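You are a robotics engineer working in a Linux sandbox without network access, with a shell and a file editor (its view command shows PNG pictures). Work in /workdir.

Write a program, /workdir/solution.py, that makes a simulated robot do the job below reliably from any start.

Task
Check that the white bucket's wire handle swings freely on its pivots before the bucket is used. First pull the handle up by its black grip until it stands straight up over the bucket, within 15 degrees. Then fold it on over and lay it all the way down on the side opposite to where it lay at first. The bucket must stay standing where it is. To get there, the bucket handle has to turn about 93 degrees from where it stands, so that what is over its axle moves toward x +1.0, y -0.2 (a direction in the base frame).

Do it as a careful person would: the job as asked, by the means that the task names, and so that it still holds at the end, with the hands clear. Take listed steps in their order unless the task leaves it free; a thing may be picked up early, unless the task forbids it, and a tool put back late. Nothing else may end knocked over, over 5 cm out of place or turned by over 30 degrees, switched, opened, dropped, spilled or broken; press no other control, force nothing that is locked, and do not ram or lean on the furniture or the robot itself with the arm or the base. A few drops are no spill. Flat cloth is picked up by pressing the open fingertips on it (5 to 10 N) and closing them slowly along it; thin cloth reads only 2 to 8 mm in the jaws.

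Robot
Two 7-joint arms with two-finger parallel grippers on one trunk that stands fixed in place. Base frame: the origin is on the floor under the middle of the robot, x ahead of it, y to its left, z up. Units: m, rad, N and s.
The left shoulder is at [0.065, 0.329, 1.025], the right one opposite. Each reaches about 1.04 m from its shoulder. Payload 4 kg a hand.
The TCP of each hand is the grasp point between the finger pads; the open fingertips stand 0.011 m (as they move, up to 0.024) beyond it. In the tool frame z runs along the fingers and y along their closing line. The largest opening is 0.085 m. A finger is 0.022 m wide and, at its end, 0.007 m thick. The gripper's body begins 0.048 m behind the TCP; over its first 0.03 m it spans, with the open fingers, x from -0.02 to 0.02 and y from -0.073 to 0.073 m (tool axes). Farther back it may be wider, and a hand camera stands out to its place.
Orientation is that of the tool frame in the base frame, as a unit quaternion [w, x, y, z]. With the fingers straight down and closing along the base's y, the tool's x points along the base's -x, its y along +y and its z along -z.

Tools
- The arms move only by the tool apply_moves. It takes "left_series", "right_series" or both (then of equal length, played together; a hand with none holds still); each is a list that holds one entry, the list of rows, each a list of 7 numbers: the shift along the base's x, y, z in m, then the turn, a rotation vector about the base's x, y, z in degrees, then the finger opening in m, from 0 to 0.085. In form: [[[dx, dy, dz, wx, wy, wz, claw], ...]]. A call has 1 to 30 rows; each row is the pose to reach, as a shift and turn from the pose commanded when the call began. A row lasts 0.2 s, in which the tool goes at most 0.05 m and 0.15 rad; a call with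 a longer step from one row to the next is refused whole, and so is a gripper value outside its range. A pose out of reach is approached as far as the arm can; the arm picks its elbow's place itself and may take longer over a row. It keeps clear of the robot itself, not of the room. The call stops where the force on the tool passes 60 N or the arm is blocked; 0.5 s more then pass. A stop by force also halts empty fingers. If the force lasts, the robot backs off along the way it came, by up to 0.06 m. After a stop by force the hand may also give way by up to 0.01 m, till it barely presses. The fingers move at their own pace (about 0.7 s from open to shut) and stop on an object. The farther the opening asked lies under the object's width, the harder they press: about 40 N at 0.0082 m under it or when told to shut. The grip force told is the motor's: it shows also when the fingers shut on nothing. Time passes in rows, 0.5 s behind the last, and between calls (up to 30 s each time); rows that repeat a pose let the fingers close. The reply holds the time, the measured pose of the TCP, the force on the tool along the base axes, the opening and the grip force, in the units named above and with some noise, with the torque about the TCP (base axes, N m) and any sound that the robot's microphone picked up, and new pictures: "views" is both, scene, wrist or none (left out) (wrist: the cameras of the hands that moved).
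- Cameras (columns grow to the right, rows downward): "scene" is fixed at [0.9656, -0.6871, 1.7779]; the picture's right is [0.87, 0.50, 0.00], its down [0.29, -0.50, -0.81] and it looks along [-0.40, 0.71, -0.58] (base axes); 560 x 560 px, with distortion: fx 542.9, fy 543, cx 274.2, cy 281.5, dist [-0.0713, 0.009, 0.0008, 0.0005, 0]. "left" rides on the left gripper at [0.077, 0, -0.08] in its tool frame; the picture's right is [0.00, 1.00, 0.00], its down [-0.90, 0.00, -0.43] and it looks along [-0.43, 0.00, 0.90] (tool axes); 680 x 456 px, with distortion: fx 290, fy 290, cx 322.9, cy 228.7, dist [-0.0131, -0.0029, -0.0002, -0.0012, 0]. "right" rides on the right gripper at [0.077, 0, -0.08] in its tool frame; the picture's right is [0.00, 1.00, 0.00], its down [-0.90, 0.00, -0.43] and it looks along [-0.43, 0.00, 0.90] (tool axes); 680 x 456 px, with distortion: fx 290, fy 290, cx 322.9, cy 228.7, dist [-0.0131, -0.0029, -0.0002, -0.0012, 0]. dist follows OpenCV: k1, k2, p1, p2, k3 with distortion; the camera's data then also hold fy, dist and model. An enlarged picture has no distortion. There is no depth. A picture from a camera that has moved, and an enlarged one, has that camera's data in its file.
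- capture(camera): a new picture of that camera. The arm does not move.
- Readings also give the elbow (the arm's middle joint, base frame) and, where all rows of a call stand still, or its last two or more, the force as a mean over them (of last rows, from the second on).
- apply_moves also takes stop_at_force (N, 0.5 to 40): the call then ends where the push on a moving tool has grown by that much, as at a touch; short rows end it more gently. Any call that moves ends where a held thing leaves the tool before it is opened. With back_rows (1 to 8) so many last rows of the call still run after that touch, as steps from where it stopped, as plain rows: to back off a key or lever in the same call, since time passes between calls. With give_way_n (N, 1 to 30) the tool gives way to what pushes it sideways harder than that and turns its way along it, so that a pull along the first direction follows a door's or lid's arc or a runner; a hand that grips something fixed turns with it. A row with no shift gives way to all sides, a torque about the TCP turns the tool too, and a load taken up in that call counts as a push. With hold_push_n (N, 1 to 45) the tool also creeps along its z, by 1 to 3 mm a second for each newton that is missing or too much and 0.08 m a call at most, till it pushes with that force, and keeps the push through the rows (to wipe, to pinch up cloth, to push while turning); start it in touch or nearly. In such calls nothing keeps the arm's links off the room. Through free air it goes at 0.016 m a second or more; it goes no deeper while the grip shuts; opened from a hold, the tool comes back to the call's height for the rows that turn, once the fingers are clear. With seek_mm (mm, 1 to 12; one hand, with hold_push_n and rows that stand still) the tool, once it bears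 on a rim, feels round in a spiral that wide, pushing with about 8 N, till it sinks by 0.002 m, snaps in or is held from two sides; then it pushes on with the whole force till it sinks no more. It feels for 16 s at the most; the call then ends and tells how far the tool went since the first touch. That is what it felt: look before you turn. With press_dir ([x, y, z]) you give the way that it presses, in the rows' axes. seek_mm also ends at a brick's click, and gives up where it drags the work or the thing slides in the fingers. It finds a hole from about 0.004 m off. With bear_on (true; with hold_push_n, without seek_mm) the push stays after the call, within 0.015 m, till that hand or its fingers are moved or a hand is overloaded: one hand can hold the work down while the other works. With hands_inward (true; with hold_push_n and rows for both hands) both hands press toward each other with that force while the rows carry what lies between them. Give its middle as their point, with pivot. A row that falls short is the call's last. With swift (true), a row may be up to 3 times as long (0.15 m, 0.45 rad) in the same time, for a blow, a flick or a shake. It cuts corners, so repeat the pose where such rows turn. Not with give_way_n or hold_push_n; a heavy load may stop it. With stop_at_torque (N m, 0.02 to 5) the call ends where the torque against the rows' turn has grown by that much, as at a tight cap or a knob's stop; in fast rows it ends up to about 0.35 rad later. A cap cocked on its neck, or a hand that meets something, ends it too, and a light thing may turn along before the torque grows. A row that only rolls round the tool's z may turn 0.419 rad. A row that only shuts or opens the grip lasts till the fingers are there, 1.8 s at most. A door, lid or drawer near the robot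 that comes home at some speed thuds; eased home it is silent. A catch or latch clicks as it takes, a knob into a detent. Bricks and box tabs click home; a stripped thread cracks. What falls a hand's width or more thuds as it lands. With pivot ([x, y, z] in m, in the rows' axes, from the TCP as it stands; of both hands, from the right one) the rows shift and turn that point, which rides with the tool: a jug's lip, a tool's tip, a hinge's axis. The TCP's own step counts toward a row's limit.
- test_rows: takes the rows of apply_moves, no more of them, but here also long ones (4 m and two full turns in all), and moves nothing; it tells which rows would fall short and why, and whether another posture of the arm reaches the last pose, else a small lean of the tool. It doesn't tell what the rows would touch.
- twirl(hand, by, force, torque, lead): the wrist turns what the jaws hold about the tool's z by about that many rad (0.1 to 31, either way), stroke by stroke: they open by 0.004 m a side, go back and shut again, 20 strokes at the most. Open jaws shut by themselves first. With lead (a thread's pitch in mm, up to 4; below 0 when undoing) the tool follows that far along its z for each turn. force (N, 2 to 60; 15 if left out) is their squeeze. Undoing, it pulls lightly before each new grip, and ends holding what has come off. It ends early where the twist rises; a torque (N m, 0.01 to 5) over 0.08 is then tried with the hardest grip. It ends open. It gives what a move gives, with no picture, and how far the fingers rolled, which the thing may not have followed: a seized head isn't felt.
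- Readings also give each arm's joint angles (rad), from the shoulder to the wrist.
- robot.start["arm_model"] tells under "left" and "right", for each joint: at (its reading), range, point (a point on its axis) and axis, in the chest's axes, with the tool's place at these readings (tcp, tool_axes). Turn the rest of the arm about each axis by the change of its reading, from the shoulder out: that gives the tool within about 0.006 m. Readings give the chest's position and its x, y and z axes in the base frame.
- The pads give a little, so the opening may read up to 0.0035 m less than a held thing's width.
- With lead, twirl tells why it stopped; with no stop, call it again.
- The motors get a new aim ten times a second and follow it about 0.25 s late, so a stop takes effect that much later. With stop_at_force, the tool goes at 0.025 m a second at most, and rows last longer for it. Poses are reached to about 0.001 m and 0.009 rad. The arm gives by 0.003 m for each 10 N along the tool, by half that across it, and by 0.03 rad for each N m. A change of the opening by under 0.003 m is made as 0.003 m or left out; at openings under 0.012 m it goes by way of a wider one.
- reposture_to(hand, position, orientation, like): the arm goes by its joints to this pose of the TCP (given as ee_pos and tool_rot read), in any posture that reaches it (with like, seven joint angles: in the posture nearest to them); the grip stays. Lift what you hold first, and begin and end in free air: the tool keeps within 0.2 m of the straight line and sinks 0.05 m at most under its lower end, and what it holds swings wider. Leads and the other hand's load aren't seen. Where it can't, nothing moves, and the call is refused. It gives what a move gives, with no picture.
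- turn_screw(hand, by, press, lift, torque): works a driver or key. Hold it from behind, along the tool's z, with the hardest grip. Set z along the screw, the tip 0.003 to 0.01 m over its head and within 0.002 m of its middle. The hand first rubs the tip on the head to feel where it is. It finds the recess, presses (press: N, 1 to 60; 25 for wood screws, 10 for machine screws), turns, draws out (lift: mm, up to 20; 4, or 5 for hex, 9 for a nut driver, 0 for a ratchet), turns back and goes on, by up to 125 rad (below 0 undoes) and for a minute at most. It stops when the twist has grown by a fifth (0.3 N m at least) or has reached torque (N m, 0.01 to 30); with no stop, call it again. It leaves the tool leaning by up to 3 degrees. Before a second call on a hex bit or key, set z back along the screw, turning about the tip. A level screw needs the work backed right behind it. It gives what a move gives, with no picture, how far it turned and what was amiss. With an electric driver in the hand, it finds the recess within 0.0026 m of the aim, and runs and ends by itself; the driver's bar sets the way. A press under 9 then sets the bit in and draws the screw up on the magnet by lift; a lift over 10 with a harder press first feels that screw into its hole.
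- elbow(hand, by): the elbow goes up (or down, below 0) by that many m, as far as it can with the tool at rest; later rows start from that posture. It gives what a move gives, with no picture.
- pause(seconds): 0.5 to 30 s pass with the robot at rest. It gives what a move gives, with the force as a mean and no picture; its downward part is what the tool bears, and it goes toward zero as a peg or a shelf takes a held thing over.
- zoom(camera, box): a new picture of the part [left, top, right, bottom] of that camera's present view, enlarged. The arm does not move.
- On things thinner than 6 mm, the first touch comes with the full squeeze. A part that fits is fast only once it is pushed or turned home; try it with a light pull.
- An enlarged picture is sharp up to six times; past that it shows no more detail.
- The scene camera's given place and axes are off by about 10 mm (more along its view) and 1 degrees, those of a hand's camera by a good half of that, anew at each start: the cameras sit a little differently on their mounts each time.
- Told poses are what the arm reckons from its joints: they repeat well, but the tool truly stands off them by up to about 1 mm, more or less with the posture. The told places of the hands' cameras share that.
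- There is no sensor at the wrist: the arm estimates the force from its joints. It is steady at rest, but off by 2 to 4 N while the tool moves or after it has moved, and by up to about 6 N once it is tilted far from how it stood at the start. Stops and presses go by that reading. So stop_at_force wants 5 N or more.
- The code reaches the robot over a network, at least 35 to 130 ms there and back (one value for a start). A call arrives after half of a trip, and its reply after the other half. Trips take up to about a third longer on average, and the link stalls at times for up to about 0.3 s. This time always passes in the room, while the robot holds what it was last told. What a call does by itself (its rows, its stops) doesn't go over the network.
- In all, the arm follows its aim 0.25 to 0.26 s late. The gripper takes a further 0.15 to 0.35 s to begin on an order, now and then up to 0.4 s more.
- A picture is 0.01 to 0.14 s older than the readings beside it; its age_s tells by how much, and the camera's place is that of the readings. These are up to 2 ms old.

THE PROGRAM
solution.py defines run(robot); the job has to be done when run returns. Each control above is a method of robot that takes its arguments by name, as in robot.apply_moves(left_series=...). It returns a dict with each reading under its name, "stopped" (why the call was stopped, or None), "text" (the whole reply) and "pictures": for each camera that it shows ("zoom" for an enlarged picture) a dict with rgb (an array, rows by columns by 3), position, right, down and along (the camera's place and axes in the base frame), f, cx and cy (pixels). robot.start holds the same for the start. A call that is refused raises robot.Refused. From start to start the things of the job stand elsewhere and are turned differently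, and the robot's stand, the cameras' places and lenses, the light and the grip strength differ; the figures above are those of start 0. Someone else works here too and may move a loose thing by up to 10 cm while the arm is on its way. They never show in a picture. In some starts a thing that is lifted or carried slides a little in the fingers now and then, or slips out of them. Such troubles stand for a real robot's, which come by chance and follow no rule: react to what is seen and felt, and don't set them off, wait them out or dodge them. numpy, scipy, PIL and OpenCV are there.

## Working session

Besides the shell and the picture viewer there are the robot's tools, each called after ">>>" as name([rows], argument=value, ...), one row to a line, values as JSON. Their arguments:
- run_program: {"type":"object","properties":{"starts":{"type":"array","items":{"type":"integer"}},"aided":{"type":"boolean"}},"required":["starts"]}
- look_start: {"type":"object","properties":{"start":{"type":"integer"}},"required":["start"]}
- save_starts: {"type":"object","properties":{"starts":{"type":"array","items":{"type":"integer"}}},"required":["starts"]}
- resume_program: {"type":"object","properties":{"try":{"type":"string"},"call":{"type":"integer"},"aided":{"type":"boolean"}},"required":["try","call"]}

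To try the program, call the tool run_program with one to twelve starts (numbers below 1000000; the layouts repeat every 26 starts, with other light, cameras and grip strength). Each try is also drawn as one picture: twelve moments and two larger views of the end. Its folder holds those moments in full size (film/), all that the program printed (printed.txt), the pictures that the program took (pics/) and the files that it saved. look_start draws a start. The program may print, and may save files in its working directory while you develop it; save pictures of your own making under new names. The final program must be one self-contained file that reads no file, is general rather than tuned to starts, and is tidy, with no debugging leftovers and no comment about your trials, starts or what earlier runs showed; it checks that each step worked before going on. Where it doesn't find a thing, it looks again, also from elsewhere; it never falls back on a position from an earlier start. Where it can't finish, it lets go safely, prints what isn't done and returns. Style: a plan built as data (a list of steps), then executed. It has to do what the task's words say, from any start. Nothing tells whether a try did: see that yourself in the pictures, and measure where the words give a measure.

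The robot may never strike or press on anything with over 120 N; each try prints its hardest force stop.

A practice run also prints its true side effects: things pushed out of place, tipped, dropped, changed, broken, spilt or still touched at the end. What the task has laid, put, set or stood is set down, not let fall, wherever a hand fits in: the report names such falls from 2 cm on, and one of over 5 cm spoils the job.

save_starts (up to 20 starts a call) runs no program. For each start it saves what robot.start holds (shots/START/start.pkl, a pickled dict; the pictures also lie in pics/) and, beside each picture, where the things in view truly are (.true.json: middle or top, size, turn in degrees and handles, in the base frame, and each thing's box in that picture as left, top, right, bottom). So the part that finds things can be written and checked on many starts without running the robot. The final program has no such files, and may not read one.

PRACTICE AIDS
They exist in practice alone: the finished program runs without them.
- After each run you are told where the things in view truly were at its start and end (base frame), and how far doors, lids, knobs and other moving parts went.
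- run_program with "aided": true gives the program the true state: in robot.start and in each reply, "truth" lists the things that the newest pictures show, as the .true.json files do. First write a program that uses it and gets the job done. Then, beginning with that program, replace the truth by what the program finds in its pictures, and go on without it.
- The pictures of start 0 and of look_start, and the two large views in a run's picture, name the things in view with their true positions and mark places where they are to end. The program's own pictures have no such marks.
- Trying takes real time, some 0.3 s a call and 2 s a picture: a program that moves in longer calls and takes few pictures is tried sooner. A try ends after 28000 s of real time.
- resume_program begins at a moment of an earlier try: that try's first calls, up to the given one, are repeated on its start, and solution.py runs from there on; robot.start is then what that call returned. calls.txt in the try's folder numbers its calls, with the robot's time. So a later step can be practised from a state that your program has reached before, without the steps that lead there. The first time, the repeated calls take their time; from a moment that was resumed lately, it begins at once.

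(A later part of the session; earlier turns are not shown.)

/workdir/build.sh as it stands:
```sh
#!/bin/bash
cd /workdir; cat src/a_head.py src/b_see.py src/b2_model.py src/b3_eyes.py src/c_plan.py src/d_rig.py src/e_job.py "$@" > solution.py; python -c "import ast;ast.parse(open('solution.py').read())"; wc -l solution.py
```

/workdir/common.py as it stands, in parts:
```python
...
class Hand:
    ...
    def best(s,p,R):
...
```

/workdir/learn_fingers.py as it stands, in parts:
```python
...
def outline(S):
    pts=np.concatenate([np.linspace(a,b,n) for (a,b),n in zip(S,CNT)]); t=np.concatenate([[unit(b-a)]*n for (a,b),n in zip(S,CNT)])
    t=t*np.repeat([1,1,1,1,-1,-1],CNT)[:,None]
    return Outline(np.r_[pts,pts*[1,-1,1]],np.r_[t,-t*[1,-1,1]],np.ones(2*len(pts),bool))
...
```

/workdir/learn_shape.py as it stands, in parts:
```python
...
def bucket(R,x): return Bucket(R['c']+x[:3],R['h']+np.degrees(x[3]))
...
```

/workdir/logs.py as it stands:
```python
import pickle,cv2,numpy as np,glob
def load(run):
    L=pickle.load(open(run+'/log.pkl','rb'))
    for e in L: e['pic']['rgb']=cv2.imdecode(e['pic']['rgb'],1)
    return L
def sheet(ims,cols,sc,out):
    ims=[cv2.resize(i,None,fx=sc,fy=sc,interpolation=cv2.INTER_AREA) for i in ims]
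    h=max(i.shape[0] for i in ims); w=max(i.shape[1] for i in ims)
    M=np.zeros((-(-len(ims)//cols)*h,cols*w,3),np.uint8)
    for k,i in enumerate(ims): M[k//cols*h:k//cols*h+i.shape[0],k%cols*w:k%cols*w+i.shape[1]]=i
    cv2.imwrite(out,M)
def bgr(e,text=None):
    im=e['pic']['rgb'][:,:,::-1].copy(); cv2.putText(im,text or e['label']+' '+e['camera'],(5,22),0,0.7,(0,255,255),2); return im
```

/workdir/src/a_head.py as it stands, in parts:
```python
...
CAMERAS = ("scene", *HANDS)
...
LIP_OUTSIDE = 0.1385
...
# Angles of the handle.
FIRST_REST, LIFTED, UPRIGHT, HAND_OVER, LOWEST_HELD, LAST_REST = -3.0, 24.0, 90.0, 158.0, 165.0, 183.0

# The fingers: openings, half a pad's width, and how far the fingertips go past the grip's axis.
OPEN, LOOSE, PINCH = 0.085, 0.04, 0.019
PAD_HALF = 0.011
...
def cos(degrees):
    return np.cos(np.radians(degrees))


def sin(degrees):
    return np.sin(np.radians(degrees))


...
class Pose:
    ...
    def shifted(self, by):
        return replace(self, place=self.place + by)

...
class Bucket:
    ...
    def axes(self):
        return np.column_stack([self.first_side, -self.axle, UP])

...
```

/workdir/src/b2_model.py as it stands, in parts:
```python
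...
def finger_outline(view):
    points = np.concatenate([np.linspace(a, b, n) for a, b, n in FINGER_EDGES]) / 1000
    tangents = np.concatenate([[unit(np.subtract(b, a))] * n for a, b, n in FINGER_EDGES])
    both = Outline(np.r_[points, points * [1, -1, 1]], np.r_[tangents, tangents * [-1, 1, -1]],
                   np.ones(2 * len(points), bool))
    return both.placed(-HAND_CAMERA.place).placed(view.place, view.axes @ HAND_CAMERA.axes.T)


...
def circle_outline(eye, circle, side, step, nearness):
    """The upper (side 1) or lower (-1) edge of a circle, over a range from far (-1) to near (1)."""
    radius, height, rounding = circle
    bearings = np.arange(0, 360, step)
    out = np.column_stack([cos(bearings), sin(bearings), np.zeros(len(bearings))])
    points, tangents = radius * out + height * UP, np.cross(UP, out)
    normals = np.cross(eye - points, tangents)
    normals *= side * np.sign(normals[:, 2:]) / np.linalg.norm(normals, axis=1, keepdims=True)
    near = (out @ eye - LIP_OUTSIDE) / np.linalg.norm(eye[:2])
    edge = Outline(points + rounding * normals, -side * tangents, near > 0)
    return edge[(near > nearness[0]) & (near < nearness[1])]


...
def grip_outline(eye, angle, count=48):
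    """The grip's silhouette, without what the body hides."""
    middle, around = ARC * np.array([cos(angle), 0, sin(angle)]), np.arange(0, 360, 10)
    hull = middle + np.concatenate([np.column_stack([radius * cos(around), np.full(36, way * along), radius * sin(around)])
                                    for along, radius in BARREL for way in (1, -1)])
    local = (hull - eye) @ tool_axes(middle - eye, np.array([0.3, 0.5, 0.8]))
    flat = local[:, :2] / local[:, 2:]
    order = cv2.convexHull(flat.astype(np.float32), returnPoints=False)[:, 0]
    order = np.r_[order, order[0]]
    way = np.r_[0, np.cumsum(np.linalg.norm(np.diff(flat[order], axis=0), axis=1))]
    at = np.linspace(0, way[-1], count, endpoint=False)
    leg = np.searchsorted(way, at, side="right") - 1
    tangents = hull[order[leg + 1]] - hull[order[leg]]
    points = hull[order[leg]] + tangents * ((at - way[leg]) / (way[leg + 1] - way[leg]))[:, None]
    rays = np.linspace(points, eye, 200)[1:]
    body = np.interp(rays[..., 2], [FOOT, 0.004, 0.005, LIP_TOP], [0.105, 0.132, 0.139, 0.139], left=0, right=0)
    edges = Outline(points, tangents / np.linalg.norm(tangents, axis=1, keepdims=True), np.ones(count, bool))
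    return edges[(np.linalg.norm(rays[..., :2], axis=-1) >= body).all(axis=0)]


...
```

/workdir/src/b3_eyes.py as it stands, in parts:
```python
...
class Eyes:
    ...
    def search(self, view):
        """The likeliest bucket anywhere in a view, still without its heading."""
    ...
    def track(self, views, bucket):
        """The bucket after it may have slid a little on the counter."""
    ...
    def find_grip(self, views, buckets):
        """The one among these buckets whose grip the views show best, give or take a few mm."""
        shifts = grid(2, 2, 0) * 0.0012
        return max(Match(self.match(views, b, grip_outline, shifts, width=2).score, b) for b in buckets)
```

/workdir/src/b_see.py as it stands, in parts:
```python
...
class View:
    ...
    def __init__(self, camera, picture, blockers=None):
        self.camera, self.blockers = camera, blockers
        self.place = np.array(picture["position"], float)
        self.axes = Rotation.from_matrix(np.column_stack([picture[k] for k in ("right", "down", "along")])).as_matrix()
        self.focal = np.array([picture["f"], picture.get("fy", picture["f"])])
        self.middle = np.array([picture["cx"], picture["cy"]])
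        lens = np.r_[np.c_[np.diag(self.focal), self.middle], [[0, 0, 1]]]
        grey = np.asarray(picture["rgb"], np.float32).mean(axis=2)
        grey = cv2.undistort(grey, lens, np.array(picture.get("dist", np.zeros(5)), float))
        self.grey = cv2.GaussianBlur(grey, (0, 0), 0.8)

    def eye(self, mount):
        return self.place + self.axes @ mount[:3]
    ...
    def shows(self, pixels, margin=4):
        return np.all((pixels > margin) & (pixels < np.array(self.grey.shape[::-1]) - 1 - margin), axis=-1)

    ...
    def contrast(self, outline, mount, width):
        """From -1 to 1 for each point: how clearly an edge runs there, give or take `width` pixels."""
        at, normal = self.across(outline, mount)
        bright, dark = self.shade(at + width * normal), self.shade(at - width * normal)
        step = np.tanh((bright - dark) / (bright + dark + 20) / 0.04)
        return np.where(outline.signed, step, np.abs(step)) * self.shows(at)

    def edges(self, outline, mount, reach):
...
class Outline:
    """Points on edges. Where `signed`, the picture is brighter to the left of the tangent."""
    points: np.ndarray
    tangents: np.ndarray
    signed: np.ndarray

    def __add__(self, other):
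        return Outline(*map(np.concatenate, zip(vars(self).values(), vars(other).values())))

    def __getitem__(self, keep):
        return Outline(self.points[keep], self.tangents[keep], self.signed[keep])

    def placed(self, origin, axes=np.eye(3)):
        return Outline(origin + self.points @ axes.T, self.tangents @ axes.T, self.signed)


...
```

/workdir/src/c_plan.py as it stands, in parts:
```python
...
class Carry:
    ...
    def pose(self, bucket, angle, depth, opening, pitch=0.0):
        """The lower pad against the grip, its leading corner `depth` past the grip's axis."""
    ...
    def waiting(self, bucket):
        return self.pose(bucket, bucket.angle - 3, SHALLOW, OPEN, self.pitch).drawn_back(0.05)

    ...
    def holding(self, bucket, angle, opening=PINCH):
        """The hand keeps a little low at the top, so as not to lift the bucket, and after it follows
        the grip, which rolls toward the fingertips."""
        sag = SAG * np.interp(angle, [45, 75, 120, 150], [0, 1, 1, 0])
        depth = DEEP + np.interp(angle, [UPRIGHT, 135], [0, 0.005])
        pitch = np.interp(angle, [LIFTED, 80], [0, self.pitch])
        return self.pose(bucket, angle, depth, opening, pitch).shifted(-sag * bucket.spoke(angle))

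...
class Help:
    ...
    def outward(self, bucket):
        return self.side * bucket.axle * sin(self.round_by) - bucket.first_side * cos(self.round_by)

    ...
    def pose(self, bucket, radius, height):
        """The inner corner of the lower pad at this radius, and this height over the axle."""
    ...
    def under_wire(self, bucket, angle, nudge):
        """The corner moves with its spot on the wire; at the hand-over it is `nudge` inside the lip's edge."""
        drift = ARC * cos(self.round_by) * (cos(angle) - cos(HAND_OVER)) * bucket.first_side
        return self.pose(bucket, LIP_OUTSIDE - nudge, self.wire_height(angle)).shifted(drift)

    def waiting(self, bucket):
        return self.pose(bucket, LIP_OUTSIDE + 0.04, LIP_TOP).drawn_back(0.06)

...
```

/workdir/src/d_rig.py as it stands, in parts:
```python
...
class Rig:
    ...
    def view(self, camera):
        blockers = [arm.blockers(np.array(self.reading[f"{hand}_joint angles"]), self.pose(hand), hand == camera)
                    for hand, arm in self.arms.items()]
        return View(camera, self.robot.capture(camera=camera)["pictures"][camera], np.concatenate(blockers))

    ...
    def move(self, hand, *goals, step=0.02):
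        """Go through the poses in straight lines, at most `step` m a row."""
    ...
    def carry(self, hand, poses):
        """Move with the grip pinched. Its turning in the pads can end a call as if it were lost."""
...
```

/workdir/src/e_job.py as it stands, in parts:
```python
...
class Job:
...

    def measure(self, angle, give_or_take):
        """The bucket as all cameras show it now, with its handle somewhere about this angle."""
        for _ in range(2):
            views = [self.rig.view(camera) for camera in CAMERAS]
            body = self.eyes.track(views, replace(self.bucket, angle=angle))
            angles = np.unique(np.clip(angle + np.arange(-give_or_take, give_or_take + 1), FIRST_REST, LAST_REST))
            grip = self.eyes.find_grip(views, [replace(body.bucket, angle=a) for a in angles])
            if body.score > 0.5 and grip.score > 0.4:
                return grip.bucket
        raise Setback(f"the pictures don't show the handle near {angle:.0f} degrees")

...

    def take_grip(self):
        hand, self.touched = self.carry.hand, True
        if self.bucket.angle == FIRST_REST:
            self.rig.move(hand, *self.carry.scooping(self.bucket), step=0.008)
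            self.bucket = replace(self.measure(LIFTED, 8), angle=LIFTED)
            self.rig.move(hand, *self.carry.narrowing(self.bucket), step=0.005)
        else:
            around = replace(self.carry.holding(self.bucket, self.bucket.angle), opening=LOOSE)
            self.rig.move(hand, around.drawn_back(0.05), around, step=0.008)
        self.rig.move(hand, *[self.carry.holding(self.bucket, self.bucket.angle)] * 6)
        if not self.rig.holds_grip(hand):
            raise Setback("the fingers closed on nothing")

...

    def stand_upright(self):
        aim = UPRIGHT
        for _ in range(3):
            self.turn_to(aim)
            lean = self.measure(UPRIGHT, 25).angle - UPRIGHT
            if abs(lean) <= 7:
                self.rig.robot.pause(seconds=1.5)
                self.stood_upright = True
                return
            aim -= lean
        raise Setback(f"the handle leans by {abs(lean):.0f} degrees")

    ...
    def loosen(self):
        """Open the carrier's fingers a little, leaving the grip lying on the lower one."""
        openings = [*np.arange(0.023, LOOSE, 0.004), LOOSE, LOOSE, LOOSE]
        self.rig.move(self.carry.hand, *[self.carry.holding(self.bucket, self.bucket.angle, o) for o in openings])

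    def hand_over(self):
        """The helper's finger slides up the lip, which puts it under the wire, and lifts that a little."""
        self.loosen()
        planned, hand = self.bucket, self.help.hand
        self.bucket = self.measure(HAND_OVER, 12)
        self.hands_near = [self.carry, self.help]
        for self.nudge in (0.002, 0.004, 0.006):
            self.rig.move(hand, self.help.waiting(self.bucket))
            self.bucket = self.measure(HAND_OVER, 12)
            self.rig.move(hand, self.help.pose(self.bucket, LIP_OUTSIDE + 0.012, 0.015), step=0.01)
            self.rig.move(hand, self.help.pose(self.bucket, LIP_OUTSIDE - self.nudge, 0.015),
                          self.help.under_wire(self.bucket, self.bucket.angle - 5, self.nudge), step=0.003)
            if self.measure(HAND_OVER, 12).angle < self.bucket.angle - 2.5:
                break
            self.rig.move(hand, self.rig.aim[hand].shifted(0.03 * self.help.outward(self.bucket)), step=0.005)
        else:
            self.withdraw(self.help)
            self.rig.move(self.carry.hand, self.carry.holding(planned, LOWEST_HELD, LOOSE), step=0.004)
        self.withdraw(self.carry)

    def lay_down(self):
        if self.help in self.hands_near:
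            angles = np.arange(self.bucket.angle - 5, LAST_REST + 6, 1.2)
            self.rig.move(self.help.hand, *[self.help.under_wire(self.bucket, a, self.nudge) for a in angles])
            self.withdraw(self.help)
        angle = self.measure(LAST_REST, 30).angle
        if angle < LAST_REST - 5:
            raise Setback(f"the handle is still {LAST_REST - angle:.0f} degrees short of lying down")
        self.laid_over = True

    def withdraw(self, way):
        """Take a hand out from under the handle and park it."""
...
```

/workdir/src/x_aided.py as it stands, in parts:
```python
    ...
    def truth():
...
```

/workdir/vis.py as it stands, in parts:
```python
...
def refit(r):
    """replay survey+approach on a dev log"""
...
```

View /workdir/pics/ov.png

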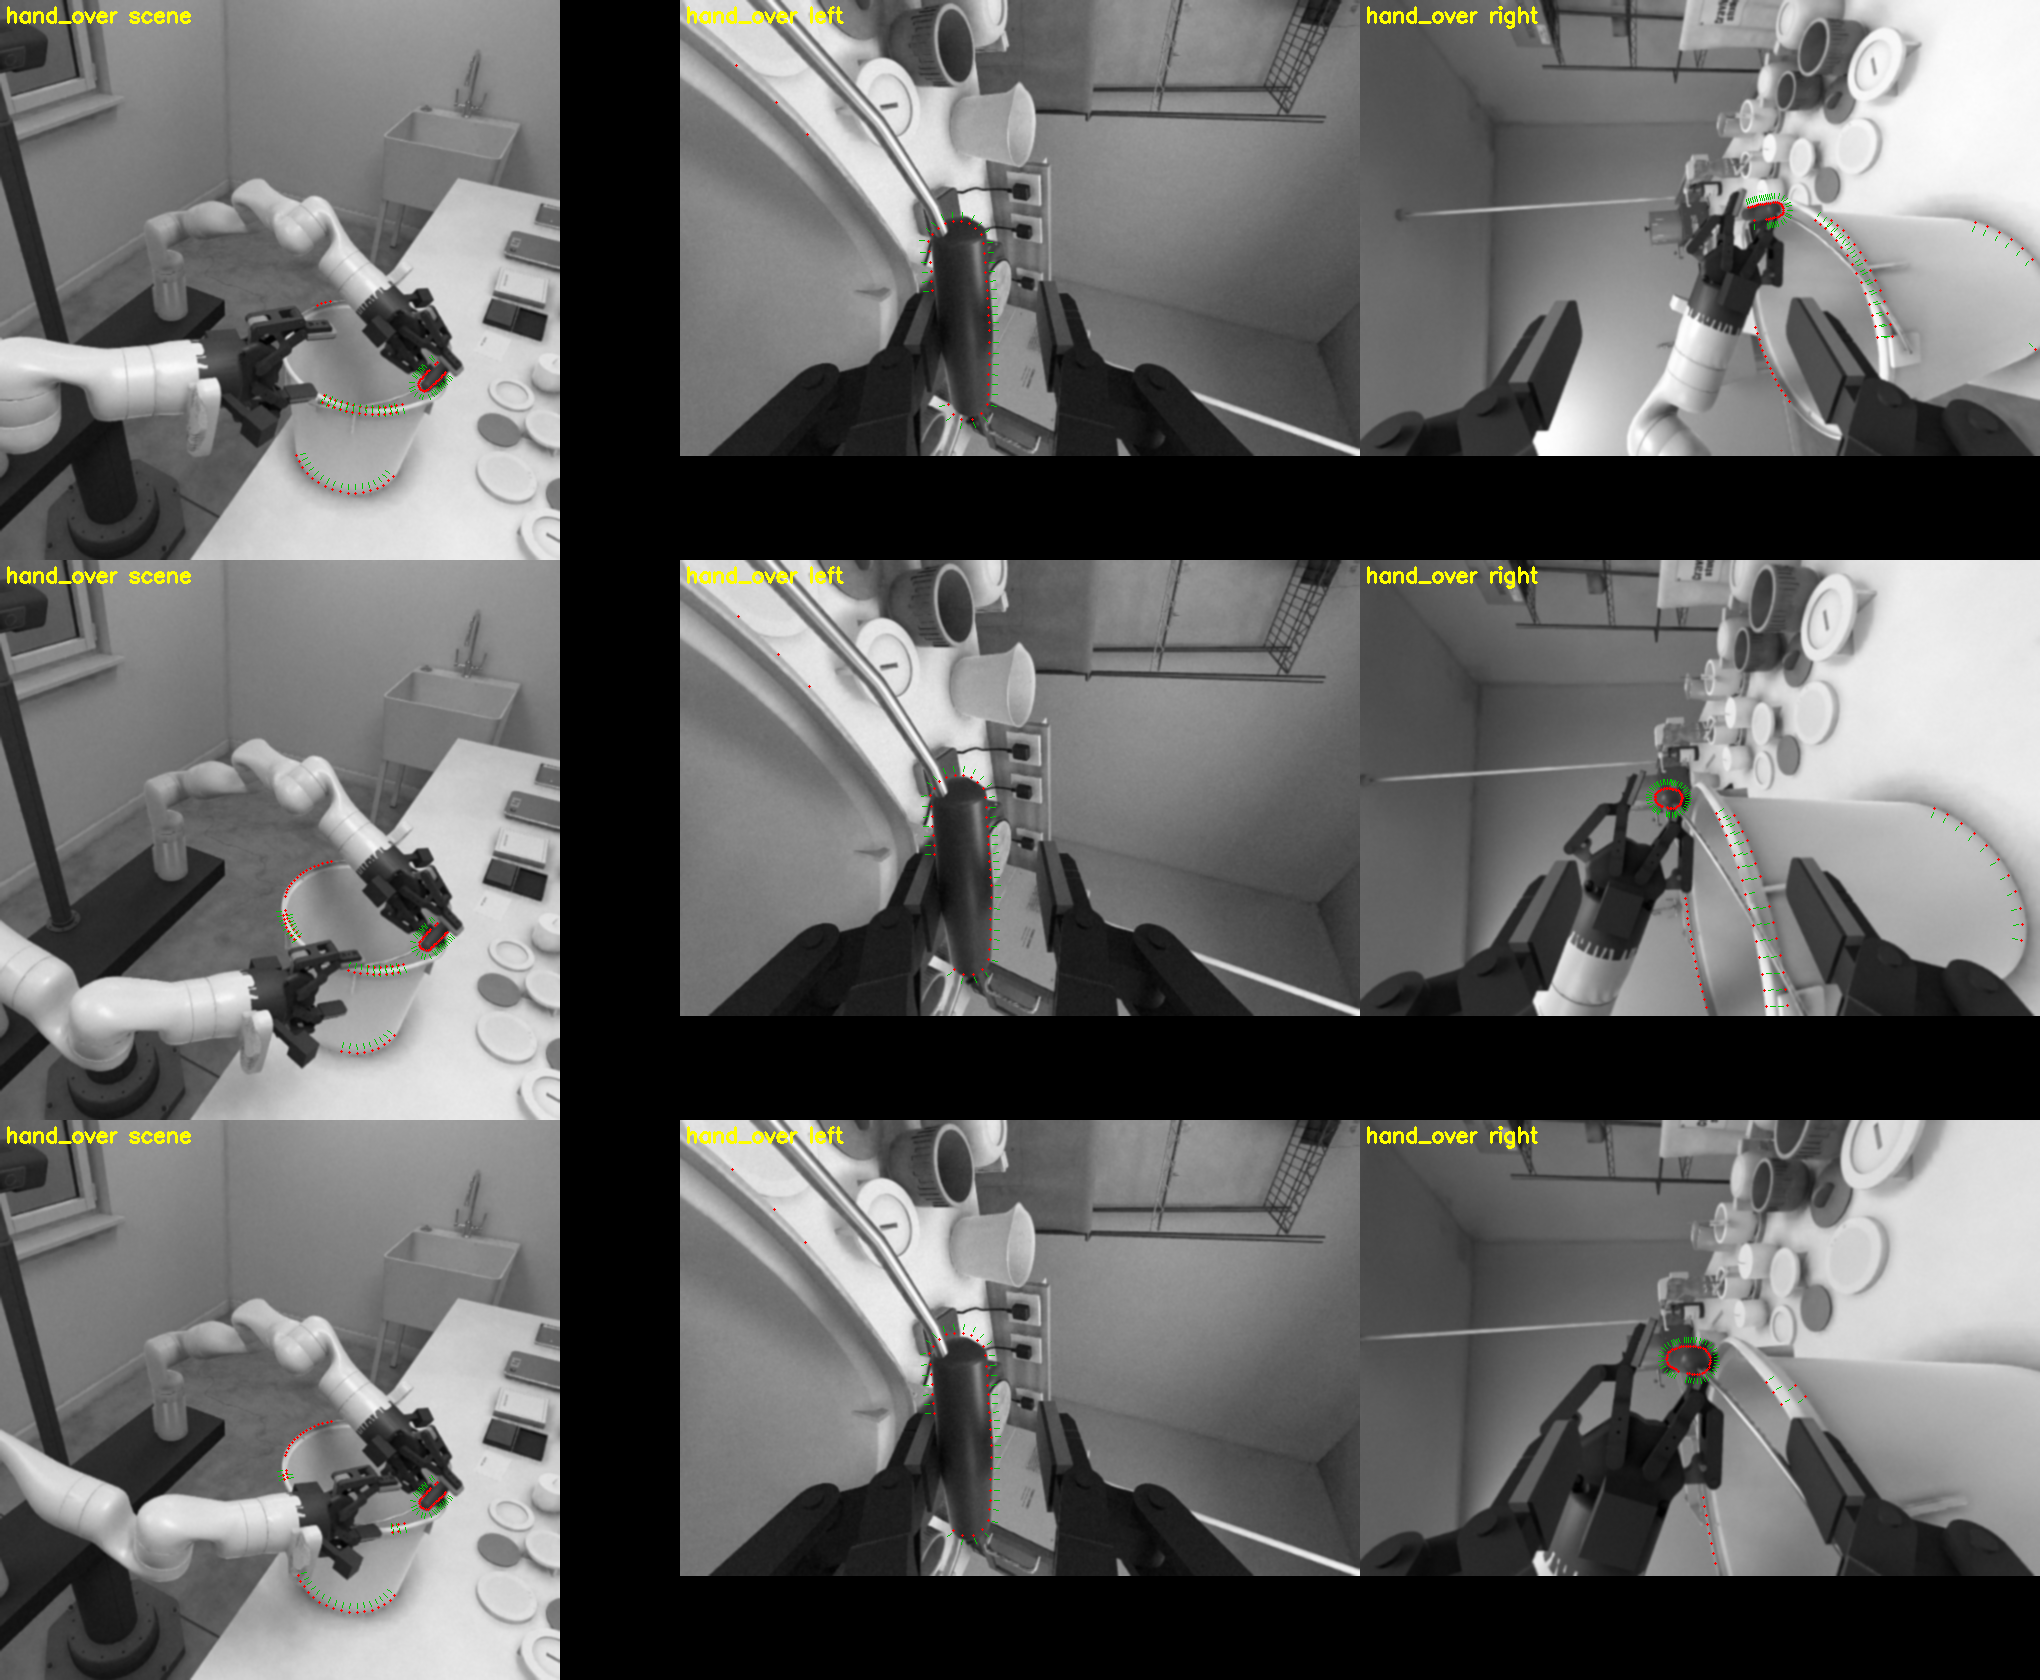

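```bash
cd /workdir && python - <<'EOF'
s=open('src/b_see.py').read()
s=s.replace('''        return np.where(outline.signed, step, np.abs(step)) * self.shows(at)
''','''        plausible = self.shows(at) & ((dark < self.black) | ~outline.black)
        return np.where(outline.signed, step, np.abs(step)) * plausible
''')
s=s.replace('''        self.grey = cv2.GaussianBlur(grey, (0, 0), 0.8)
''','''        self.grey = cv2.GaussianBlur(grey, (0, 0), 0.8)
        self.black = 0.55 * np.percentile(self.grey, 95)
''')
s=s.replace('''Where `signed`, the picture is brighter to the left of the tangent."""''','''Where `signed`, the picture is darker right of the tangent; where `black`, much darker."""''')
s=s.replace('''    signed: np.ndarray
''','''    signed: np.ndarray
    black: np.ndarray
''')
s=s.replace("return Outline(self.points[keep], self.tangents[keep], self.signed[keep])","return Outline(*(values[keep] for values in vars(self).values()))")
s=s.replace("return Outline(origin + self.points @ axes.T, self.tangents @ axes.T, self.signed)","return replace(self, points=origin + self.points @ axes.T, tangents=self.tangents @ axes.T)")
open('src/b_see.py','w').write(s)
s=open('src/b2_model.py').read()
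s=s.replace("                   np.ones(2 * len(points), bool))","                   *np.ones((2, 2 * len(points)), bool))")
s=s.replace("-side * tangents, near > 0)","-side * tangents, near > 0, np.zeros(len(near), bool))")
s=s.replace("keepdims=True), np.ones(count, bool))","keepdims=True), *np.ones((2, count), bool))")
open('src/b2_model.py','w').write(s)
EOF
cat > ang_test.py <<'EOF'
exec(open('vis.py').read())
def scan(eyes,vs,b,angles):
    S=np.array([eyes.find_grip(vs,[replace(b,angle=a)]).score for a in angles]); i=S.argmax(); far=np.abs(angles-angles[i])>2.5
    return f'{angles[i]-vs[0].truth.angle:+.1f} {S[i]:.2f}/{S[far].max():.2f}'
for r in sorted(glob.glob(sys.argv[1])):
    V,eyes,b=refit(r); T=V[0].truth
    def pick(l,*c): return [v for v in V if v.label==l and (not c or v.camera in c)]
    A=pick('waiting')[0].camera; print(r,end=' ')
    look=pick('look'); H=np.arange(0,360,2); bb=replace(b,centre=b.centre+[.002,-.002,.001])
    S=np.array([eyes.find_grip(look,[replace(bb,heading=h)]).score for h in H]); i=S.argmax(); print('head',round(H[i]-T.heading),f'{S[i]:.2f}/{S[np.abs(H-H[i])>25].max():.2f}',end=' ')
    for l,cs,span in (('lifted',[A],8),('at90',[A],25),('loosed',[A],12),('out',[A],12),('end',CAMERAS,30)):
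        vs=pick(l,*cs)
        if vs and (l=='lifted' or vs[0].truth.angle>0):
            t=vs[0].truth; bb=replace(b,centre=b.centre+t.centre-T.centre)
            print('|',l,scan(eyes,vs,bb,np.unique(np.clip(round(t.angle)+np.arange(-span,span+.1,.5),-3,183))),end=' ')
    print()
EOF
python ang_test.py 'runs/01[56]_*'
```

```text
runs/015_start0 head -1 0.81/0.35 | lifted +0.2 1.00/0.59 | at90 -0.5 0.67/0.64 | loosed -0.6 0.70/0.56 | out -1.8 0.91/0.64 | end +0.0 0.82/0.41 
runs/015_start1 head -2 1.00/0.35 | lifted +0.4 1.00/0.36 | at90 +1.8 0.86/0.51 | loosed +0.1 0.88/0.50 | out +0.0 0.90/0.59 | end +0.0 0.73/0.40 
runs/016_start10 head -2 0.73/0.25 | lifted -0.6 0.97/0.51 | at90 -1.4 0.94/0.75 
runs/016_start12 head -1 0.73/0.40 | lifted +0.0 0.97/0.50 | at90 +0.3 0.97/0.55 | loosed -0.3 0.89/0.57 | out +0.1 0.91/0.57 | end -0.5 0.76/0.43 
runs/016_start13 head -1 1.00/0.39 | lifted -0.1 1.00/0.55 | at90 +0.2 0.94/0.48 | loosed +0.2 0.96/0.55 | out +1.3 1.00/0.74 | end +0.0 0.94/0.43 
runs/016_start14 head 0 0.97/0.26 | lifted +0.1 1.00/0.64 | at90 -0.1 0.89/0.72 | loosed -0.6 0.82/0.64 | out -1.0 0.87/0.78 | end +0.0 0.71/0.27 
runs/016_start17 head 1 1.00/0.24 | lifted -0.2 1.00/0.45 
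runs/016_start18 head -1 0.96/0.29 | lifted -0.2 0.99/0.35 | at90 -0.2 0.88/0.45 
runs/016_start19 head -1 1.00/0.24 | lifted +0.2 1.00/0.58 | at90 +0.4 0.91/0.58 | loosed +0.4 0.77/0.63 | out +0.0 0.82/0.54 | end +0.0 0.89/0.53 
runs/016_start2 head -1 0.89/0.32 | lifted +0.6 0.87/0.48 | at90 +0.7 0.72/0.48 | loosed -0.6 0.75/0.55 | out -0.8 0.74/0.62 | end -0.5 0.84/0.54 
runs/016_start3 head -2 0.97/0.29 | lifted -0.6 0.88/0.41 | at90 -8.2 0.79/0.73 
runs/016_start5 head 1 0.81/0.21 | lifted +0.2 1.00/0.41 | at90 +2.4 0.85/0.72 
runs/016_start6 head 0 1.00/0.30 | lifted -0.1 1.00/0.52 | at90 -0.2 1.00/0.56 | loosed +0.1 0.95/0.61 | out +0.3 0.92/0.55 | end -1.0 0.87/0.32 
runs/016_start7 head -1 0.85/0.26 | lifted -0.9 0.86/0.43 | at90 +0.8 0.79/0.32 | loosed -0.1 0.68/0.49 | out -0.4 0.84/0.55 | end +0.0 0.82/0.50 
```

```bash
cd /workdir && python - <<'EOF'
s=open('src/e_job.py').read()
s=s.replace('''    def measure(self, angle, give_or_take):
        """The bucket as all cameras show it now, with its handle somewhere about this angle."""
        for _ in range(2):
            views = [self.rig.view(camera) for camera in CAMERAS]
            body = self.eyes.track(views, replace(self.bucket, angle=angle))
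            angles = np.unique(np.clip(angle + np.arange(-give_or_take, give_or_take + 1), FIRST_REST, LAST_REST))
            grip = self.eyes.find_grip(views, [replace(body.bucket, angle=a) for a in angles])
''','''    def measure(self, angle, give_or_take, cameras=CAMERAS):
        """The bucket as it stands now, with its handle where these cameras show it, about this angle."""
        angles = np.arange(angle - give_or_take, min(angle + give_or_take, LAST_REST) + 0.1, 0.5)
        for _ in range(2):
            views = {camera: self.rig.view(camera) for camera in CAMERAS}
            body = self.eyes.track(views.values(), replace(self.bucket, angle=angle))
            grip = self.eyes.find_grip([views[c] for c in cameras], [replace(body.bucket, angle=a) for a in angles])
''')
old=s[s.index("        self.loosen()\n        planned"):s.index("    def lay_down")]
new='''        self.loosen()
        hand, lowest = self.help.hand, self.carry.holding(self.bucket, LOWEST_HELD, LOOSE)
        self.bucket = replace(self.measure(HAND_OVER, 10), angle=HAND_OVER)
        self.hands_near = [self.carry, self.help]
        for self.nudge in (0.002, 0.004, 0.006):
            self.rig.move(hand, self.help.waiting(self.bucket))
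            self.bucket = replace(self.measure(HAND_OVER, 10), angle=HAND_OVER)
            self.rig.move(hand, self.help.pose(self.bucket, LIP_OUTSIDE + 0.012, 0.015), step=0.01)
            self.rig.move(hand, self.help.pose(self.bucket, LIP_OUTSIDE - self.nudge, 0.015),
                          *[self.help.under_wire(self.bucket, a, self.nudge) for a in (HAND_OVER, TAKEN_OVER)], step=0.003)
            if self.measure(HAND_OVER, 10, [self.carry.hand]).angle < (HAND_OVER + TAKEN_OVER) / 2:
                break
            self.rig.move(hand, self.rig.aim[hand].shifted(0.03 * self.help.outward(self.bucket)), step=0.005)
        else:
            self.withdraw(self.help)
            self.rig.move(self.carry.hand, lowest, step=0.004)
        self.withdraw(self.carry)

'''
s=s.replace(old,new).replace("np.arange(self.bucket.angle - 5, LAST_REST + 6, 1.2)","np.arange(TAKEN_OVER, LAST_REST + 6, 1.2)")
open('src/e_job.py','w').write(s)
s=open('src/a_head.py').read()
s=s.replace("FIRST_REST, LIFTED, UPRIGHT, HAND_OVER, LOWEST_HELD, LAST_REST = -3.0, 24.0, 90.0, 158.0, 165.0, 183.0","FIRST_REST, LIFTED, UPRIGHT, LAST_REST = -3.0, 24.0, 90.0, 183.0\nHAND_OVER, TAKEN_OVER, LOWEST_HELD = 158.0, 152.0, 165.0").replace("0.085, 0.04, 0.019","0.085, 0.046, 0.019")
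open('src/a_head.py','w').write(s)
EOF
./build.sh src/x_dev.py
```

```text
1032 solution.py
```

>>> run_program(starts=[3,7,14,15,18,19,20,23], aided=true)

```text
start 3: the program ran to its end; ended at 123 s after 52 calls; force stops 0; side effects: none; picture: runs/018_start3/film.png
truly, at the start (base frame, m): bucket handle middle [0.541, 0.152, 1.138], turned to 93.0 degrees (shut 93.0, open -93.0); bucket middle [0.662, 0.098, 1.032], turned -114.0 degrees
truly, at the end (base frame, m): bucket handle middle [0.783, 0.039, 1.138], turned to -93.0 degrees (shut 93.0, open -93.0); bucket middle [0.665, 0.099, 1.032], turned -117.0 degrees
truly, parts that move: bucket handle turns from 93 (shut) to -93 (open) degrees: 93 at the start, -93 to 93 on the way, -93 at the end; vibrating plate slides from -2 (shut) to 5 (open) mm: 0 at the start, 0 to 0 on the way, 0 at the end; vibrator switch turns from 0 (shut) to 50 (open) degrees: -0 at the start, -0 to -0 on the way, -0 at the end; vibration dial turns from 0 (shut) to 120 (open) degrees: 0 at the start, 0 to 0 on the way, 0 at the end
survey   t32 err 2.4 1.7 0.3 h0.4 a -3/-3.0 moved 0 0 0 tilt 0 0.92 0.91 0.90 0.89 0.96
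approach t64 err 1.0 0.6 -1.0 h0.4 a -3/-3.0 moved 0 0 0 tilt 0  ['left', -42, 26, 1] ['right', -1, 48, 35]
take_gri t71 err 1.1 0.7 -1.0 h0.0 a 22/23.8 moved 0 0 0 tilt 0 0.78 0.75
   pinch 90.0 0.0205 4.1
stand_up t83 err 1.0 1.3 -1.0 h0.0 a 92/89.8 moved 0 0 0 tilt 0 0.79 0.67
   pinch 158.0 0.0205 3.1
hand_ove t94 err 0.8 0.6 -1.0 h1.8 a 159/158.8 moved 3 -2 0 tilt 0 0.76 0.79
hand_ove t97 err 1.4 0.8 -1.0 h1.8 a 159/158.6 moved 3 -2 0 tilt 0 0.79 0.64
hand_ove t104 err 0.6 0.4 -1.0 h2.5 a 154/153.7 moved 3 1 0 tilt 0 0.73 0.83
lay_down t123 err 1.0 0.6 -1.0 h3.0 a 182/183.0 moved 3 1 0 tilt 0 0.90 0.66
The handle lies on the other side.

start 7: the program ran to its end; ended at 124 s after 52 calls; force stops 0; side effects: none; picture: runs/018_start7/film.png
truly, at the start (base frame, m): bucket handle middle [0.608, 0.043, 1.138], turned to 93.0 degrees (shut 93.0, open -93.0); bucket middle [0.722, 0.111, 1.032], turned -59.0 degrees
truly, at the end (base frame, m): bucket handle middle [0.831, 0.179, 1.138], turned to -93.0 degrees (shut 93.0, open -93.0); bucket middle [0.719, 0.108, 1.032], turned -58.0 degrees
truly, parts that move: bucket handle turns from 93 (shut) to -93 (open) degrees: 93 at the start, -93 to 93 on the way, -93 at the end
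survey   t32 err -0.3 1.9 0.5 h-0.1 a -3/-3.0 moved 0 0 0 tilt 0 0.74 0.76 0.83 0.82 0.82
approach t64 err -1.7 0.5 0.3 h0.2 a -3/-3.0 moved 0 0 0 tilt 0  ['right', 0, 14, -1] ['left', 1, 48, 35]
take_gri t71 err -1.3 0.8 0.3 h0.4 a 24/24.2 moved 0 0 0 tilt 0 0.83 0.74
   pinch 90.0 0.0205 3.6
stand_up t83 err -2.3 0.7 0.3 h0.4 a 92/89.0 moved 0 0 0 tilt 0 0.82 0.83
   pinch 158.0 0.0205 3.2
hand_ove t95 err -1.9 0.4 0.3 h0.1 a 158/157.7 moved -1 0 0 tilt 0 0.67 0.72
hand_ove t97 err -1.0 0.2 0.3 h0.1 a 158/157.7 moved -1 0 0 tilt 0 0.72 0.84
hand_ove t104 err -1.4 2.0 0.3 h-0.9 a 152/152.7 moved -1 -3 0 tilt 0 0.82 0.81
lay_down t124 err -1.4 0.2 0.3 h-1.6 a 182/183.0 moved -3 -3 0 tilt 0 0.82 0.87
The handle lies on the other side.

start 14: the program ran to its end; ended at 126 s after 53 calls; force stops 0; side effects: none; picture: runs/018_start14/film.png
truly, at the start (base frame, m): bucket handle middle [0.579, 0.237, 1.138], turned to 93.0 degrees (shut 93.0, open -93.0); bucket middle [0.712, 0.232, 1.032], turned -92.0 degrees
truly, at the end (base frame, m): bucket handle middle [0.839, 0.22, 1.138], turned to -93.0 degrees (shut 93.0, open -93.0); bucket middle [0.707, 0.233, 1.032], turned -96.0 degrees
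truly, parts that move: bucket handle turns from 93 (shut) to -93 (open) degrees: 93 at the start, -93 to 93 on the way, -93 at the end
survey   t28 err 1.8 0.4 -1.1 h0.0 a -3/-3.0 moved 0 0 0 tilt 0 0.87 0.86 0.88 0.93 0.96
approach t64 err -0.6 0.4 -0.4 h-0.2 a -3/-3.0 moved 0 0 0 tilt 0  ['left', -42, 26, 1] ['right', -1, 48, 22]
take_gri t71 err -0.4 0.2 -0.4 h-0.4 a 20/23.8 moved 0 0 0 tilt 0 0.88 0.61
   pinch 90.0 0.0205 5.4
stand_up t84 err -0.3 1.0 -0.4 h-0.4 a 91/88.7 moved 0 -1 0 tilt 0 0.87 0.72
   STOP stopped in row 16 (left hand): the held thing left the tool; the comma
   pinch 158.0 0.02 2.8
hand_ove t96 err -0.5 0.7 -0.4 h1.7 a 158/158.7 moved 0 -2 0 tilt 0 0.85 0.82
hand_ove t99 err -0.6 0.8 -0.4 h1.7 a 158/158.6 moved 0 -2 0 tilt 0 0.88 0.83
hand_ove t105 err 0.0 0.9 -0.4 h2.7 a 152/152.7 moved -2 1 0 tilt 0 0.84 0.91
lay_down t125 err -0.1 1.3 -0.4 h3.4 a 183/183.0 moved -5 1 0 tilt 0 0.91 0.52
The handle lies on the other side.

start 15: the program ran to its end; ended at 111 s after 52 calls; force stops 0; side effects: none; picture: runs/018_start15/film.png
truly, at the start (base frame, m): bucket handle middle [0.61, -0.11, 1.138], turned to 93.0 degrees (shut 93.0, open -93.0); bucket middle [0.732, -0.058, 1.032], turned -67.0 degrees
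truly, at the end (base frame, m): bucket handle middle [0.849, -0.003, 1.138], turned to -93.0 degrees (shut 93.0, open -93.0); bucket middle [0.73, -0.061, 1.032], turned -64.0 degrees
truly, parts that move: bucket handle turns from 93 (shut) to -93 (open) degrees: 93 at the start, -93 to 93 on the way, -93 at the end; vibrating plate slides from -2 (shut) to 5 (open) mm: 0 at the start, 0 to 0 on the way, 0 at the end
survey   t26 err 1.2 -0.2 0.5 h-0.4 a -3/-3.0 moved 0 0 0 tilt 0 0.80 0.80 0.94 0.89 0.98
approach t51 err 0.4 -1.5 1.0 h-0.3 a -3/-3.0 moved 0 0 0 tilt 0  ['right', 30, 26, 1] ['left', 1, 48, 35]
take_gri t58 err 1.1 -0.2 1.0 h0.0 a 20/23.8 moved 0 0 0 tilt 0 0.90 0.68
   pinch 90.0 0.0204 4.2
stand_up t70 err 0.9 -1.5 1.0 h0.0 a 90/88.8 moved 1 0 0 tilt 0 0.93 0.62
   pinch 158.0 0.0204 3.4
hand_ove t82 err 1.3 -0.6 1.0 h-1.2 a 158/157.8 moved -1 0 0 tilt 0 0.81 0.84
hand_ove t85 err 1.3 -0.4 1.0 h-1.2 a 158/157.7 moved -1 0 0 tilt 0 0.83 0.82
hand_ove t91 err 0.3 1.7 1.0 h-2.4 a 152/152.9 moved -1 -3 0 tilt 0 0.86 1.00
lay_down t111 err 0.0 -1.2 1.0 h-2.6 a 183/183.0 moved -2 -3 0 tilt 0 0.88 0.90
The handle lies on the other side.

start 18: the program ran to its end; ended at 115 s after 52 calls; force stops 0; side effects: none; picture: runs/018_start18/film.png
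truly, at the start (base frame, m): bucket handle middle [0.611, 0.188, 1.138], turned to 93.0 degrees (shut 93.0, open -93.0); bucket middle [0.741, 0.163, 1.032], turned -101.0 degrees
truly, at the end (base frame, m): bucket handle middle [0.866, 0.131, 1.138], turned to -93.0 degrees (shut 93.0, open -93.0); bucket middle [0.737, 0.163, 1.032], turned -104.0 degrees
truly, parts that move: bucket handle turns from 93 (shut) to -93 (open) degrees: 93 at the start, -93 to 93 on the way, -93 at the end; vibrating plate slides from -2 (shut) to 5 (open) mm: 0 at the start, 0 to 0 on the way, 0 at the end; vibrator switch turns from 0 (shut) to 50 (open) degrees: -0 at the start, -0 to -0 on the way, -0 at the end
survey   t27 err -0.2 1.3 0.6 h0.4 a -3/-3.0 moved 0 0 0 tilt 0 0.84 0.84 0.90 0.88 0.95
approach t56 err -0.5 -0.3 0.2 h0.1 a -3/-3.0 moved 0 0 0 tilt 0  ['left', -42, 26, -1] ['right', -1, 48, 22]
take_gri t63 err -0.5 -1.3 0.2 h-0.2 a 20/24.0 moved 0 0 0 tilt 0 0.89 0.67
   pinch 90.0 0.0203 4.3
stand_up t75 err 0.9 -1.0 0.2 h-0.2 a 88/88.8 moved 0 0 0 tilt 0 0.90 0.75
   pinch 158.0 0.0203 3.1
hand_ove t86 err -0.1 -0.4 0.2 h1.4 a 158/158.2 moved -1 -2 0 tilt 0 0.83 0.85
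hand_ove t89 err 0.2 -1.1 0.2 h1.4 a 158/158.2 moved -1 -2 0 tilt 0 0.84 0.83
hand_ove t95 err 0.6 -3.2 0.2 h2.0 a 153/151.9 moved -2 -1 0 tilt 0 0.90 0.80
lay_down t114 err -0.4 -0.8 0.2 h2.9 a 183/183.0 moved -4 0 0 tilt 0 0.86 0.70
The handle lies on the other side.

start 19: the program ran to its end; ended at 124 s after 52 calls; force stops 0; side effects: none; picture: runs/018_start19/film.png
truly, at the start (base frame, m): bucket handle middle [0.711, 0.307, 1.138], turned to 93.0 degrees (shut 93.0, open -93.0); bucket middle [0.726, 0.175, 1.032], turned -173.0 degrees
truly, at the end (base frame, m): bucket handle middle [0.744, 0.042, 1.138], turned to -93.0 degrees (shut 93.0, open -93.0); bucket middle [0.732, 0.174, 1.032], turned -175.0 degrees
truly, parts that move: bucket handle turns from 93 (shut) to -93 (open) degrees: 93 at the start, -93 to 93 on the way, -93 at the end; finishing drawer slides from 0 (shut) to 360 (open) mm: 0 at the start, 0 to 0 on the way, 0 at the end
survey   t28 err 0.8 0.8 -0.2 h-0.1 a -3/-3.0 moved 0 0 0 tilt 0 0.83 0.83 0.88 0.88 1.00
approach t62 err 0.7 0.8 -0.4 h-0.2 a -3/-3.0 moved 0 0 0 tilt 0  ['left', 30, 26, 1] ['right', -1, 48, 50]
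take_gri t69 err 0.8 0.5 -0.4 h0.0 a 24/24.0 moved 0 0 0 tilt 0 0.88 0.83
   pinch 90.0 0.0205 3.4
stand_up t82 err 0.4 1.6 -0.4 h0.0 a 88/88.7 moved 0 0 0 tilt 0 0.88 0.77
   pinch 158.0 0.0205 3.0
hand_ove t94 err 0.4 1.2 -0.4 h-1.1 a 158/158.8 moved 1 -1 0 tilt 0 0.83 0.79
hand_ove t97 err 0.4 1.4 -0.4 h-1.1 a 158/159.0 moved 1 -1 0 tilt 0 0.83 0.85
hand_ove t104 err 1.2 1.9 -0.4 h1.2 a 153/152.9 moved 6 -1 0 tilt 0 0.81 0.83
lay_down t123 err 0.2 1.6 -0.4 h1.4 a 183/183.0 moved 6 -1 0 tilt 0 0.85 0.91
The handle lies on the other side.

start 20: the program ran to its end; ended at 124 s after 52 calls; force stops 0; side effects: none; picture: runs/018_start20/film.png
truly, at the start (base frame, m): bucket handle middle [0.56, -0.024, 1.138], turned to 93.0 degrees (shut 93.0, open -93.0); bucket middle [0.691, -0.006, 1.032], turned -82.0 degrees
truly, at the end (base frame, m): bucket handle middle [0.821, 0.013, 1.138], turned to -93.0 degrees (shut 93.0, open -93.0); bucket middle [0.69, -0.007, 1.032], turned -81.0 degrees
truly, parts that move: bucket handle turns from 93 (shut) to -93 (open) degrees: 93 at the start, -93 to 93 on the way, -93 at the end
survey   t35 err 0.2 1.0 -0.1 h-0.2 a -3/-3.0 moved 0 0 0 tilt 0 0.70 0.70 0.80 0.83 0.91
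approach t66 err -0.4 0.4 0.4 h-0.1 a -3/-3.0 moved 0 0 0 tilt 0  ['right', -15, 26, -1] ['left', 1, 55, 35]
take_gri t73 err -0.4 0.6 0.4 h0.0 a 21/24.3 moved 0 0 0 tilt 0 0.80 0.48
   pinch 90.0 0.0204 4.5
stand_up t85 err -1.3 0.7 0.4 h0.0 a 91/89.3 moved 0 0 0 tilt 0 0.79 0.75
   pinch 158.0 0.0204 3.4
hand_ove t97 err -1.9 0.7 0.4 h0.6 a 158/158.5 moved 2 0 0 tilt 0 0.63 0.77
hand_ove t99 err -1.5 1.1 0.4 h0.6 a 158/158.4 moved 2 0 0 tilt 0 0.66 0.79
hand_ove t105 err -0.5 1.6 0.4 h-0.3 a 151/151.2 moved 0 -1 0 tilt 0 0.78 0.85
lay_down t124 err -0.8 -0.1 0.4 h-0.9 a 182/183.0 moved -1 -1 0 tilt 0 0.80 0.67
The handle lies on the other side.

start 23: the program ran to its end; ended at 123 s after 53 calls; force stops 0; side effects: none; picture: runs/018_start23/film.png
truly, at the start (base frame, m): bucket handle middle [0.647, 0.125, 1.138], turned to 93.0 degrees (shut 93.0, open -93.0); bucket middle [0.779, 0.116, 1.032], turned -94.0 degrees
truly, at the end (base frame, m): bucket handle middle [0.908, 0.107, 1.138], turned to -93.0 degrees (shut 93.0, open -93.0); bucket middle [0.776, 0.122, 1.032], turned -96.0 degrees
truly, parts that move: bucket handle turns from 93 (shut) to -93 (open) degrees: 93 at the start, -93 to 93 on the way, -93 at the end; large candle wick turns from -85 (shut) to 68 (open) degrees: 0 at the start, 0 to 0 on the way, 0 at the end; vibrating plate slides from -2 (shut) to 5 (open) mm: 0 at the start, 0 to 0 on the way, 0 at the end
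survey   t30 err -1.4 1.7 0.5 h-0.1 a -3/-3.0 moved 0 0 0 tilt 0 0.91 0.90 0.87 0.86 0.86
approach t64 err -1.5 0.8 -0.2 h0.0 a -3/-3.0 moved 0 0 0 tilt 0  ['left', 15, 26, 1] ['right', -1, 55, 22]
take_gri t71 err -1.1 0.9 -0.2 h-0.0 a 24/23.7 moved 1 0 0 tilt 0 0.87 0.91
   pinch 90.0 0.0205 4.5
stand_up t83 err -2.1 0.8 -0.2 h-0.0 a 91/88.5 moved 1 0 0 tilt 0 0.89 0.68
   STOP stopped in row 17 (left hand): the held thing left the tool; the comma
   pinch 158.0 0.0205 4.2
hand_ove t95 err -2.6 0.9 -0.2 h-0.1 a 158/158.6 moved 1 0 0 tilt 0 0.71 0.80
hand_ove t98 err -1.8 1.3 -0.2 h-0.1 a 158/158.5 moved 1 0 0 tilt 0 0.73 0.87
hand_ove t104 err -2.4 0.7 -0.2 h1.0 a 151/151.0 moved 0 4 0 tilt 0 0.85 0.81
lay_down t123 err -1.7 0.9 -0.2 h2.4 a 183/183.0 moved -3 6 0 tilt 0 0.81 0.80
The handle lies on the other side.
```

```bash
cd /workdir && cat > thr_test.py <<'EOF'
exec(open('vis.py').read())
rng=np.random.default_rng(0)
for r in sorted(glob.glob(sys.argv[1])):
    V,eyes,b=refit(r); T=V[0].truth; print(r)
    # search: false peaks
    out=[]
    for v in [v for v in V if v.label=='survey'][-3:]:
        got=[]; orig=eyes.spot
        def spot(*a): m=orig(*a); got.append(m); return m
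        eyes.spot=spot; best=eyes.search(v); eyes.spot=orig
        out.append(f"{best.score:.2f}/{max([m.score for m in got if np.linalg.norm(m.bucket.centre-b.centre)>0.05],default=0):.2f}")
    print('  search',*out)
    out=[]
    for v in [v for v in V if v.label=='approach']:
        f=[eyes.spot(v,replace(b,centre=b.centre+d*np.array([cos(a),sin(a),0])),whole_outline) for d in (0.02,0.04,0.08) for a in rng.uniform(0,360,2)]
        out.append(f"{eyes.spot(v,b,whole_outline).score:.2f}/{max([m.score for m in f if np.linalg.norm(m.bucket.centre-b.centre)>0.008]):.2f}")
    print('  spot',*out)
    vs=[v for v in V if v.label in('take_grip','stand_upright','hand_over','lay_down')]; out=[]
    for i in range(0,len(vs),3):
        g=vs[i:i+3]; bb=replace(b,angle=g[0].truth.angle)
        f=[eyes.track(g,replace(bb,centre=b.centre+0.07*np.array([cos(a),sin(a),0]))).score for a in rng.uniform(0,360,3)]
        out.append(f"{eyes.track(g,bb).score:.2f}/{max(f):.2f}")
    print('  track',*out)
EOF
python thr_test.py 'runs/018_*'
```

```text
runs/018_start14
  search 0.87/0.39 0.87/0.70 0.93/0.46
  spot 0.95/0.73 0.94/0.59 0.85/0.71 0.80/0.43
  track 0.88/0.48 0.87/0.26 0.85/0.35 0.88/0.39 0.84/0.43 0.91/0.39
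runs/018_start15
  search 0.83/0.30 0.93/0.73 0.90/0.60
  spot 0.95/0.92 0.93/0.72 0.83/0.50 0.80/0.48
  track 0.90/0.28 0.93/0.27 0.81/0.27 0.83/0.31 0.85/0.45 0.88/0.31
runs/018_start18
  search 0.86/0.42 0.90/0.70 0.89/0.55
  spot 0.88/0.68 0.97/0.92 0.86/0.50 0.92/0.40
  track 0.89/0.38 0.90/0.27 0.83/0.31 0.84/0.21 0.90/0.41 0.86/0.34
runs/018_start19
  search 0.88/0.35 0.89/0.71 0.89/0.45
  spot 0.88/0.34 0.90/0.52 0.89/0.55 0.90/0.40
  track 0.88/0.31 0.88/0.26 0.83/0.13 0.83/0.26 0.81/0.25 0.85/0.28
runs/018_start20
  search 0.77/0.34 0.80/0.73 0.83/0.44
  spot 0.80/0.52 0.90/0.57 0.90/0.53 0.88/0.58
  track 0.80/0.34 0.79/0.28 0.61/0.25 0.65/0.37 0.78/0.22 0.80/0.25
runs/018_start23
  search 0.92/0.38 0.87/0.71 0.86/0.60
  spot 0.87/0.37 0.92/0.91 0.85/0.38 0.81/0.54
  track 0.87/0.36 0.89/0.30 0.71/0.15 0.73/0.39 0.85/0.28 0.81/0.28
runs/018_start3
  search 0.90/0.39 0.91/0.71 0.89/0.54
  spot 0.98/0.72 0.92/0.51 0.85/0.49 0.74/0.50
  track 0.77/0.27 0.79/0.25 0.76/0.38 0.79/0.36 0.73/0.34 0.90/0.25
runs/018_start7
  search 0.78/0.35 0.83/0.71 0.82/0.57
  spot 0.92/0.46 0.85/0.54 0.92/0.61 0.85/0.55
  track 0.83/0.28 0.82/0.27 0.68/0.21 0.72/0.38 0.83/0.31 0.82/0.21
```

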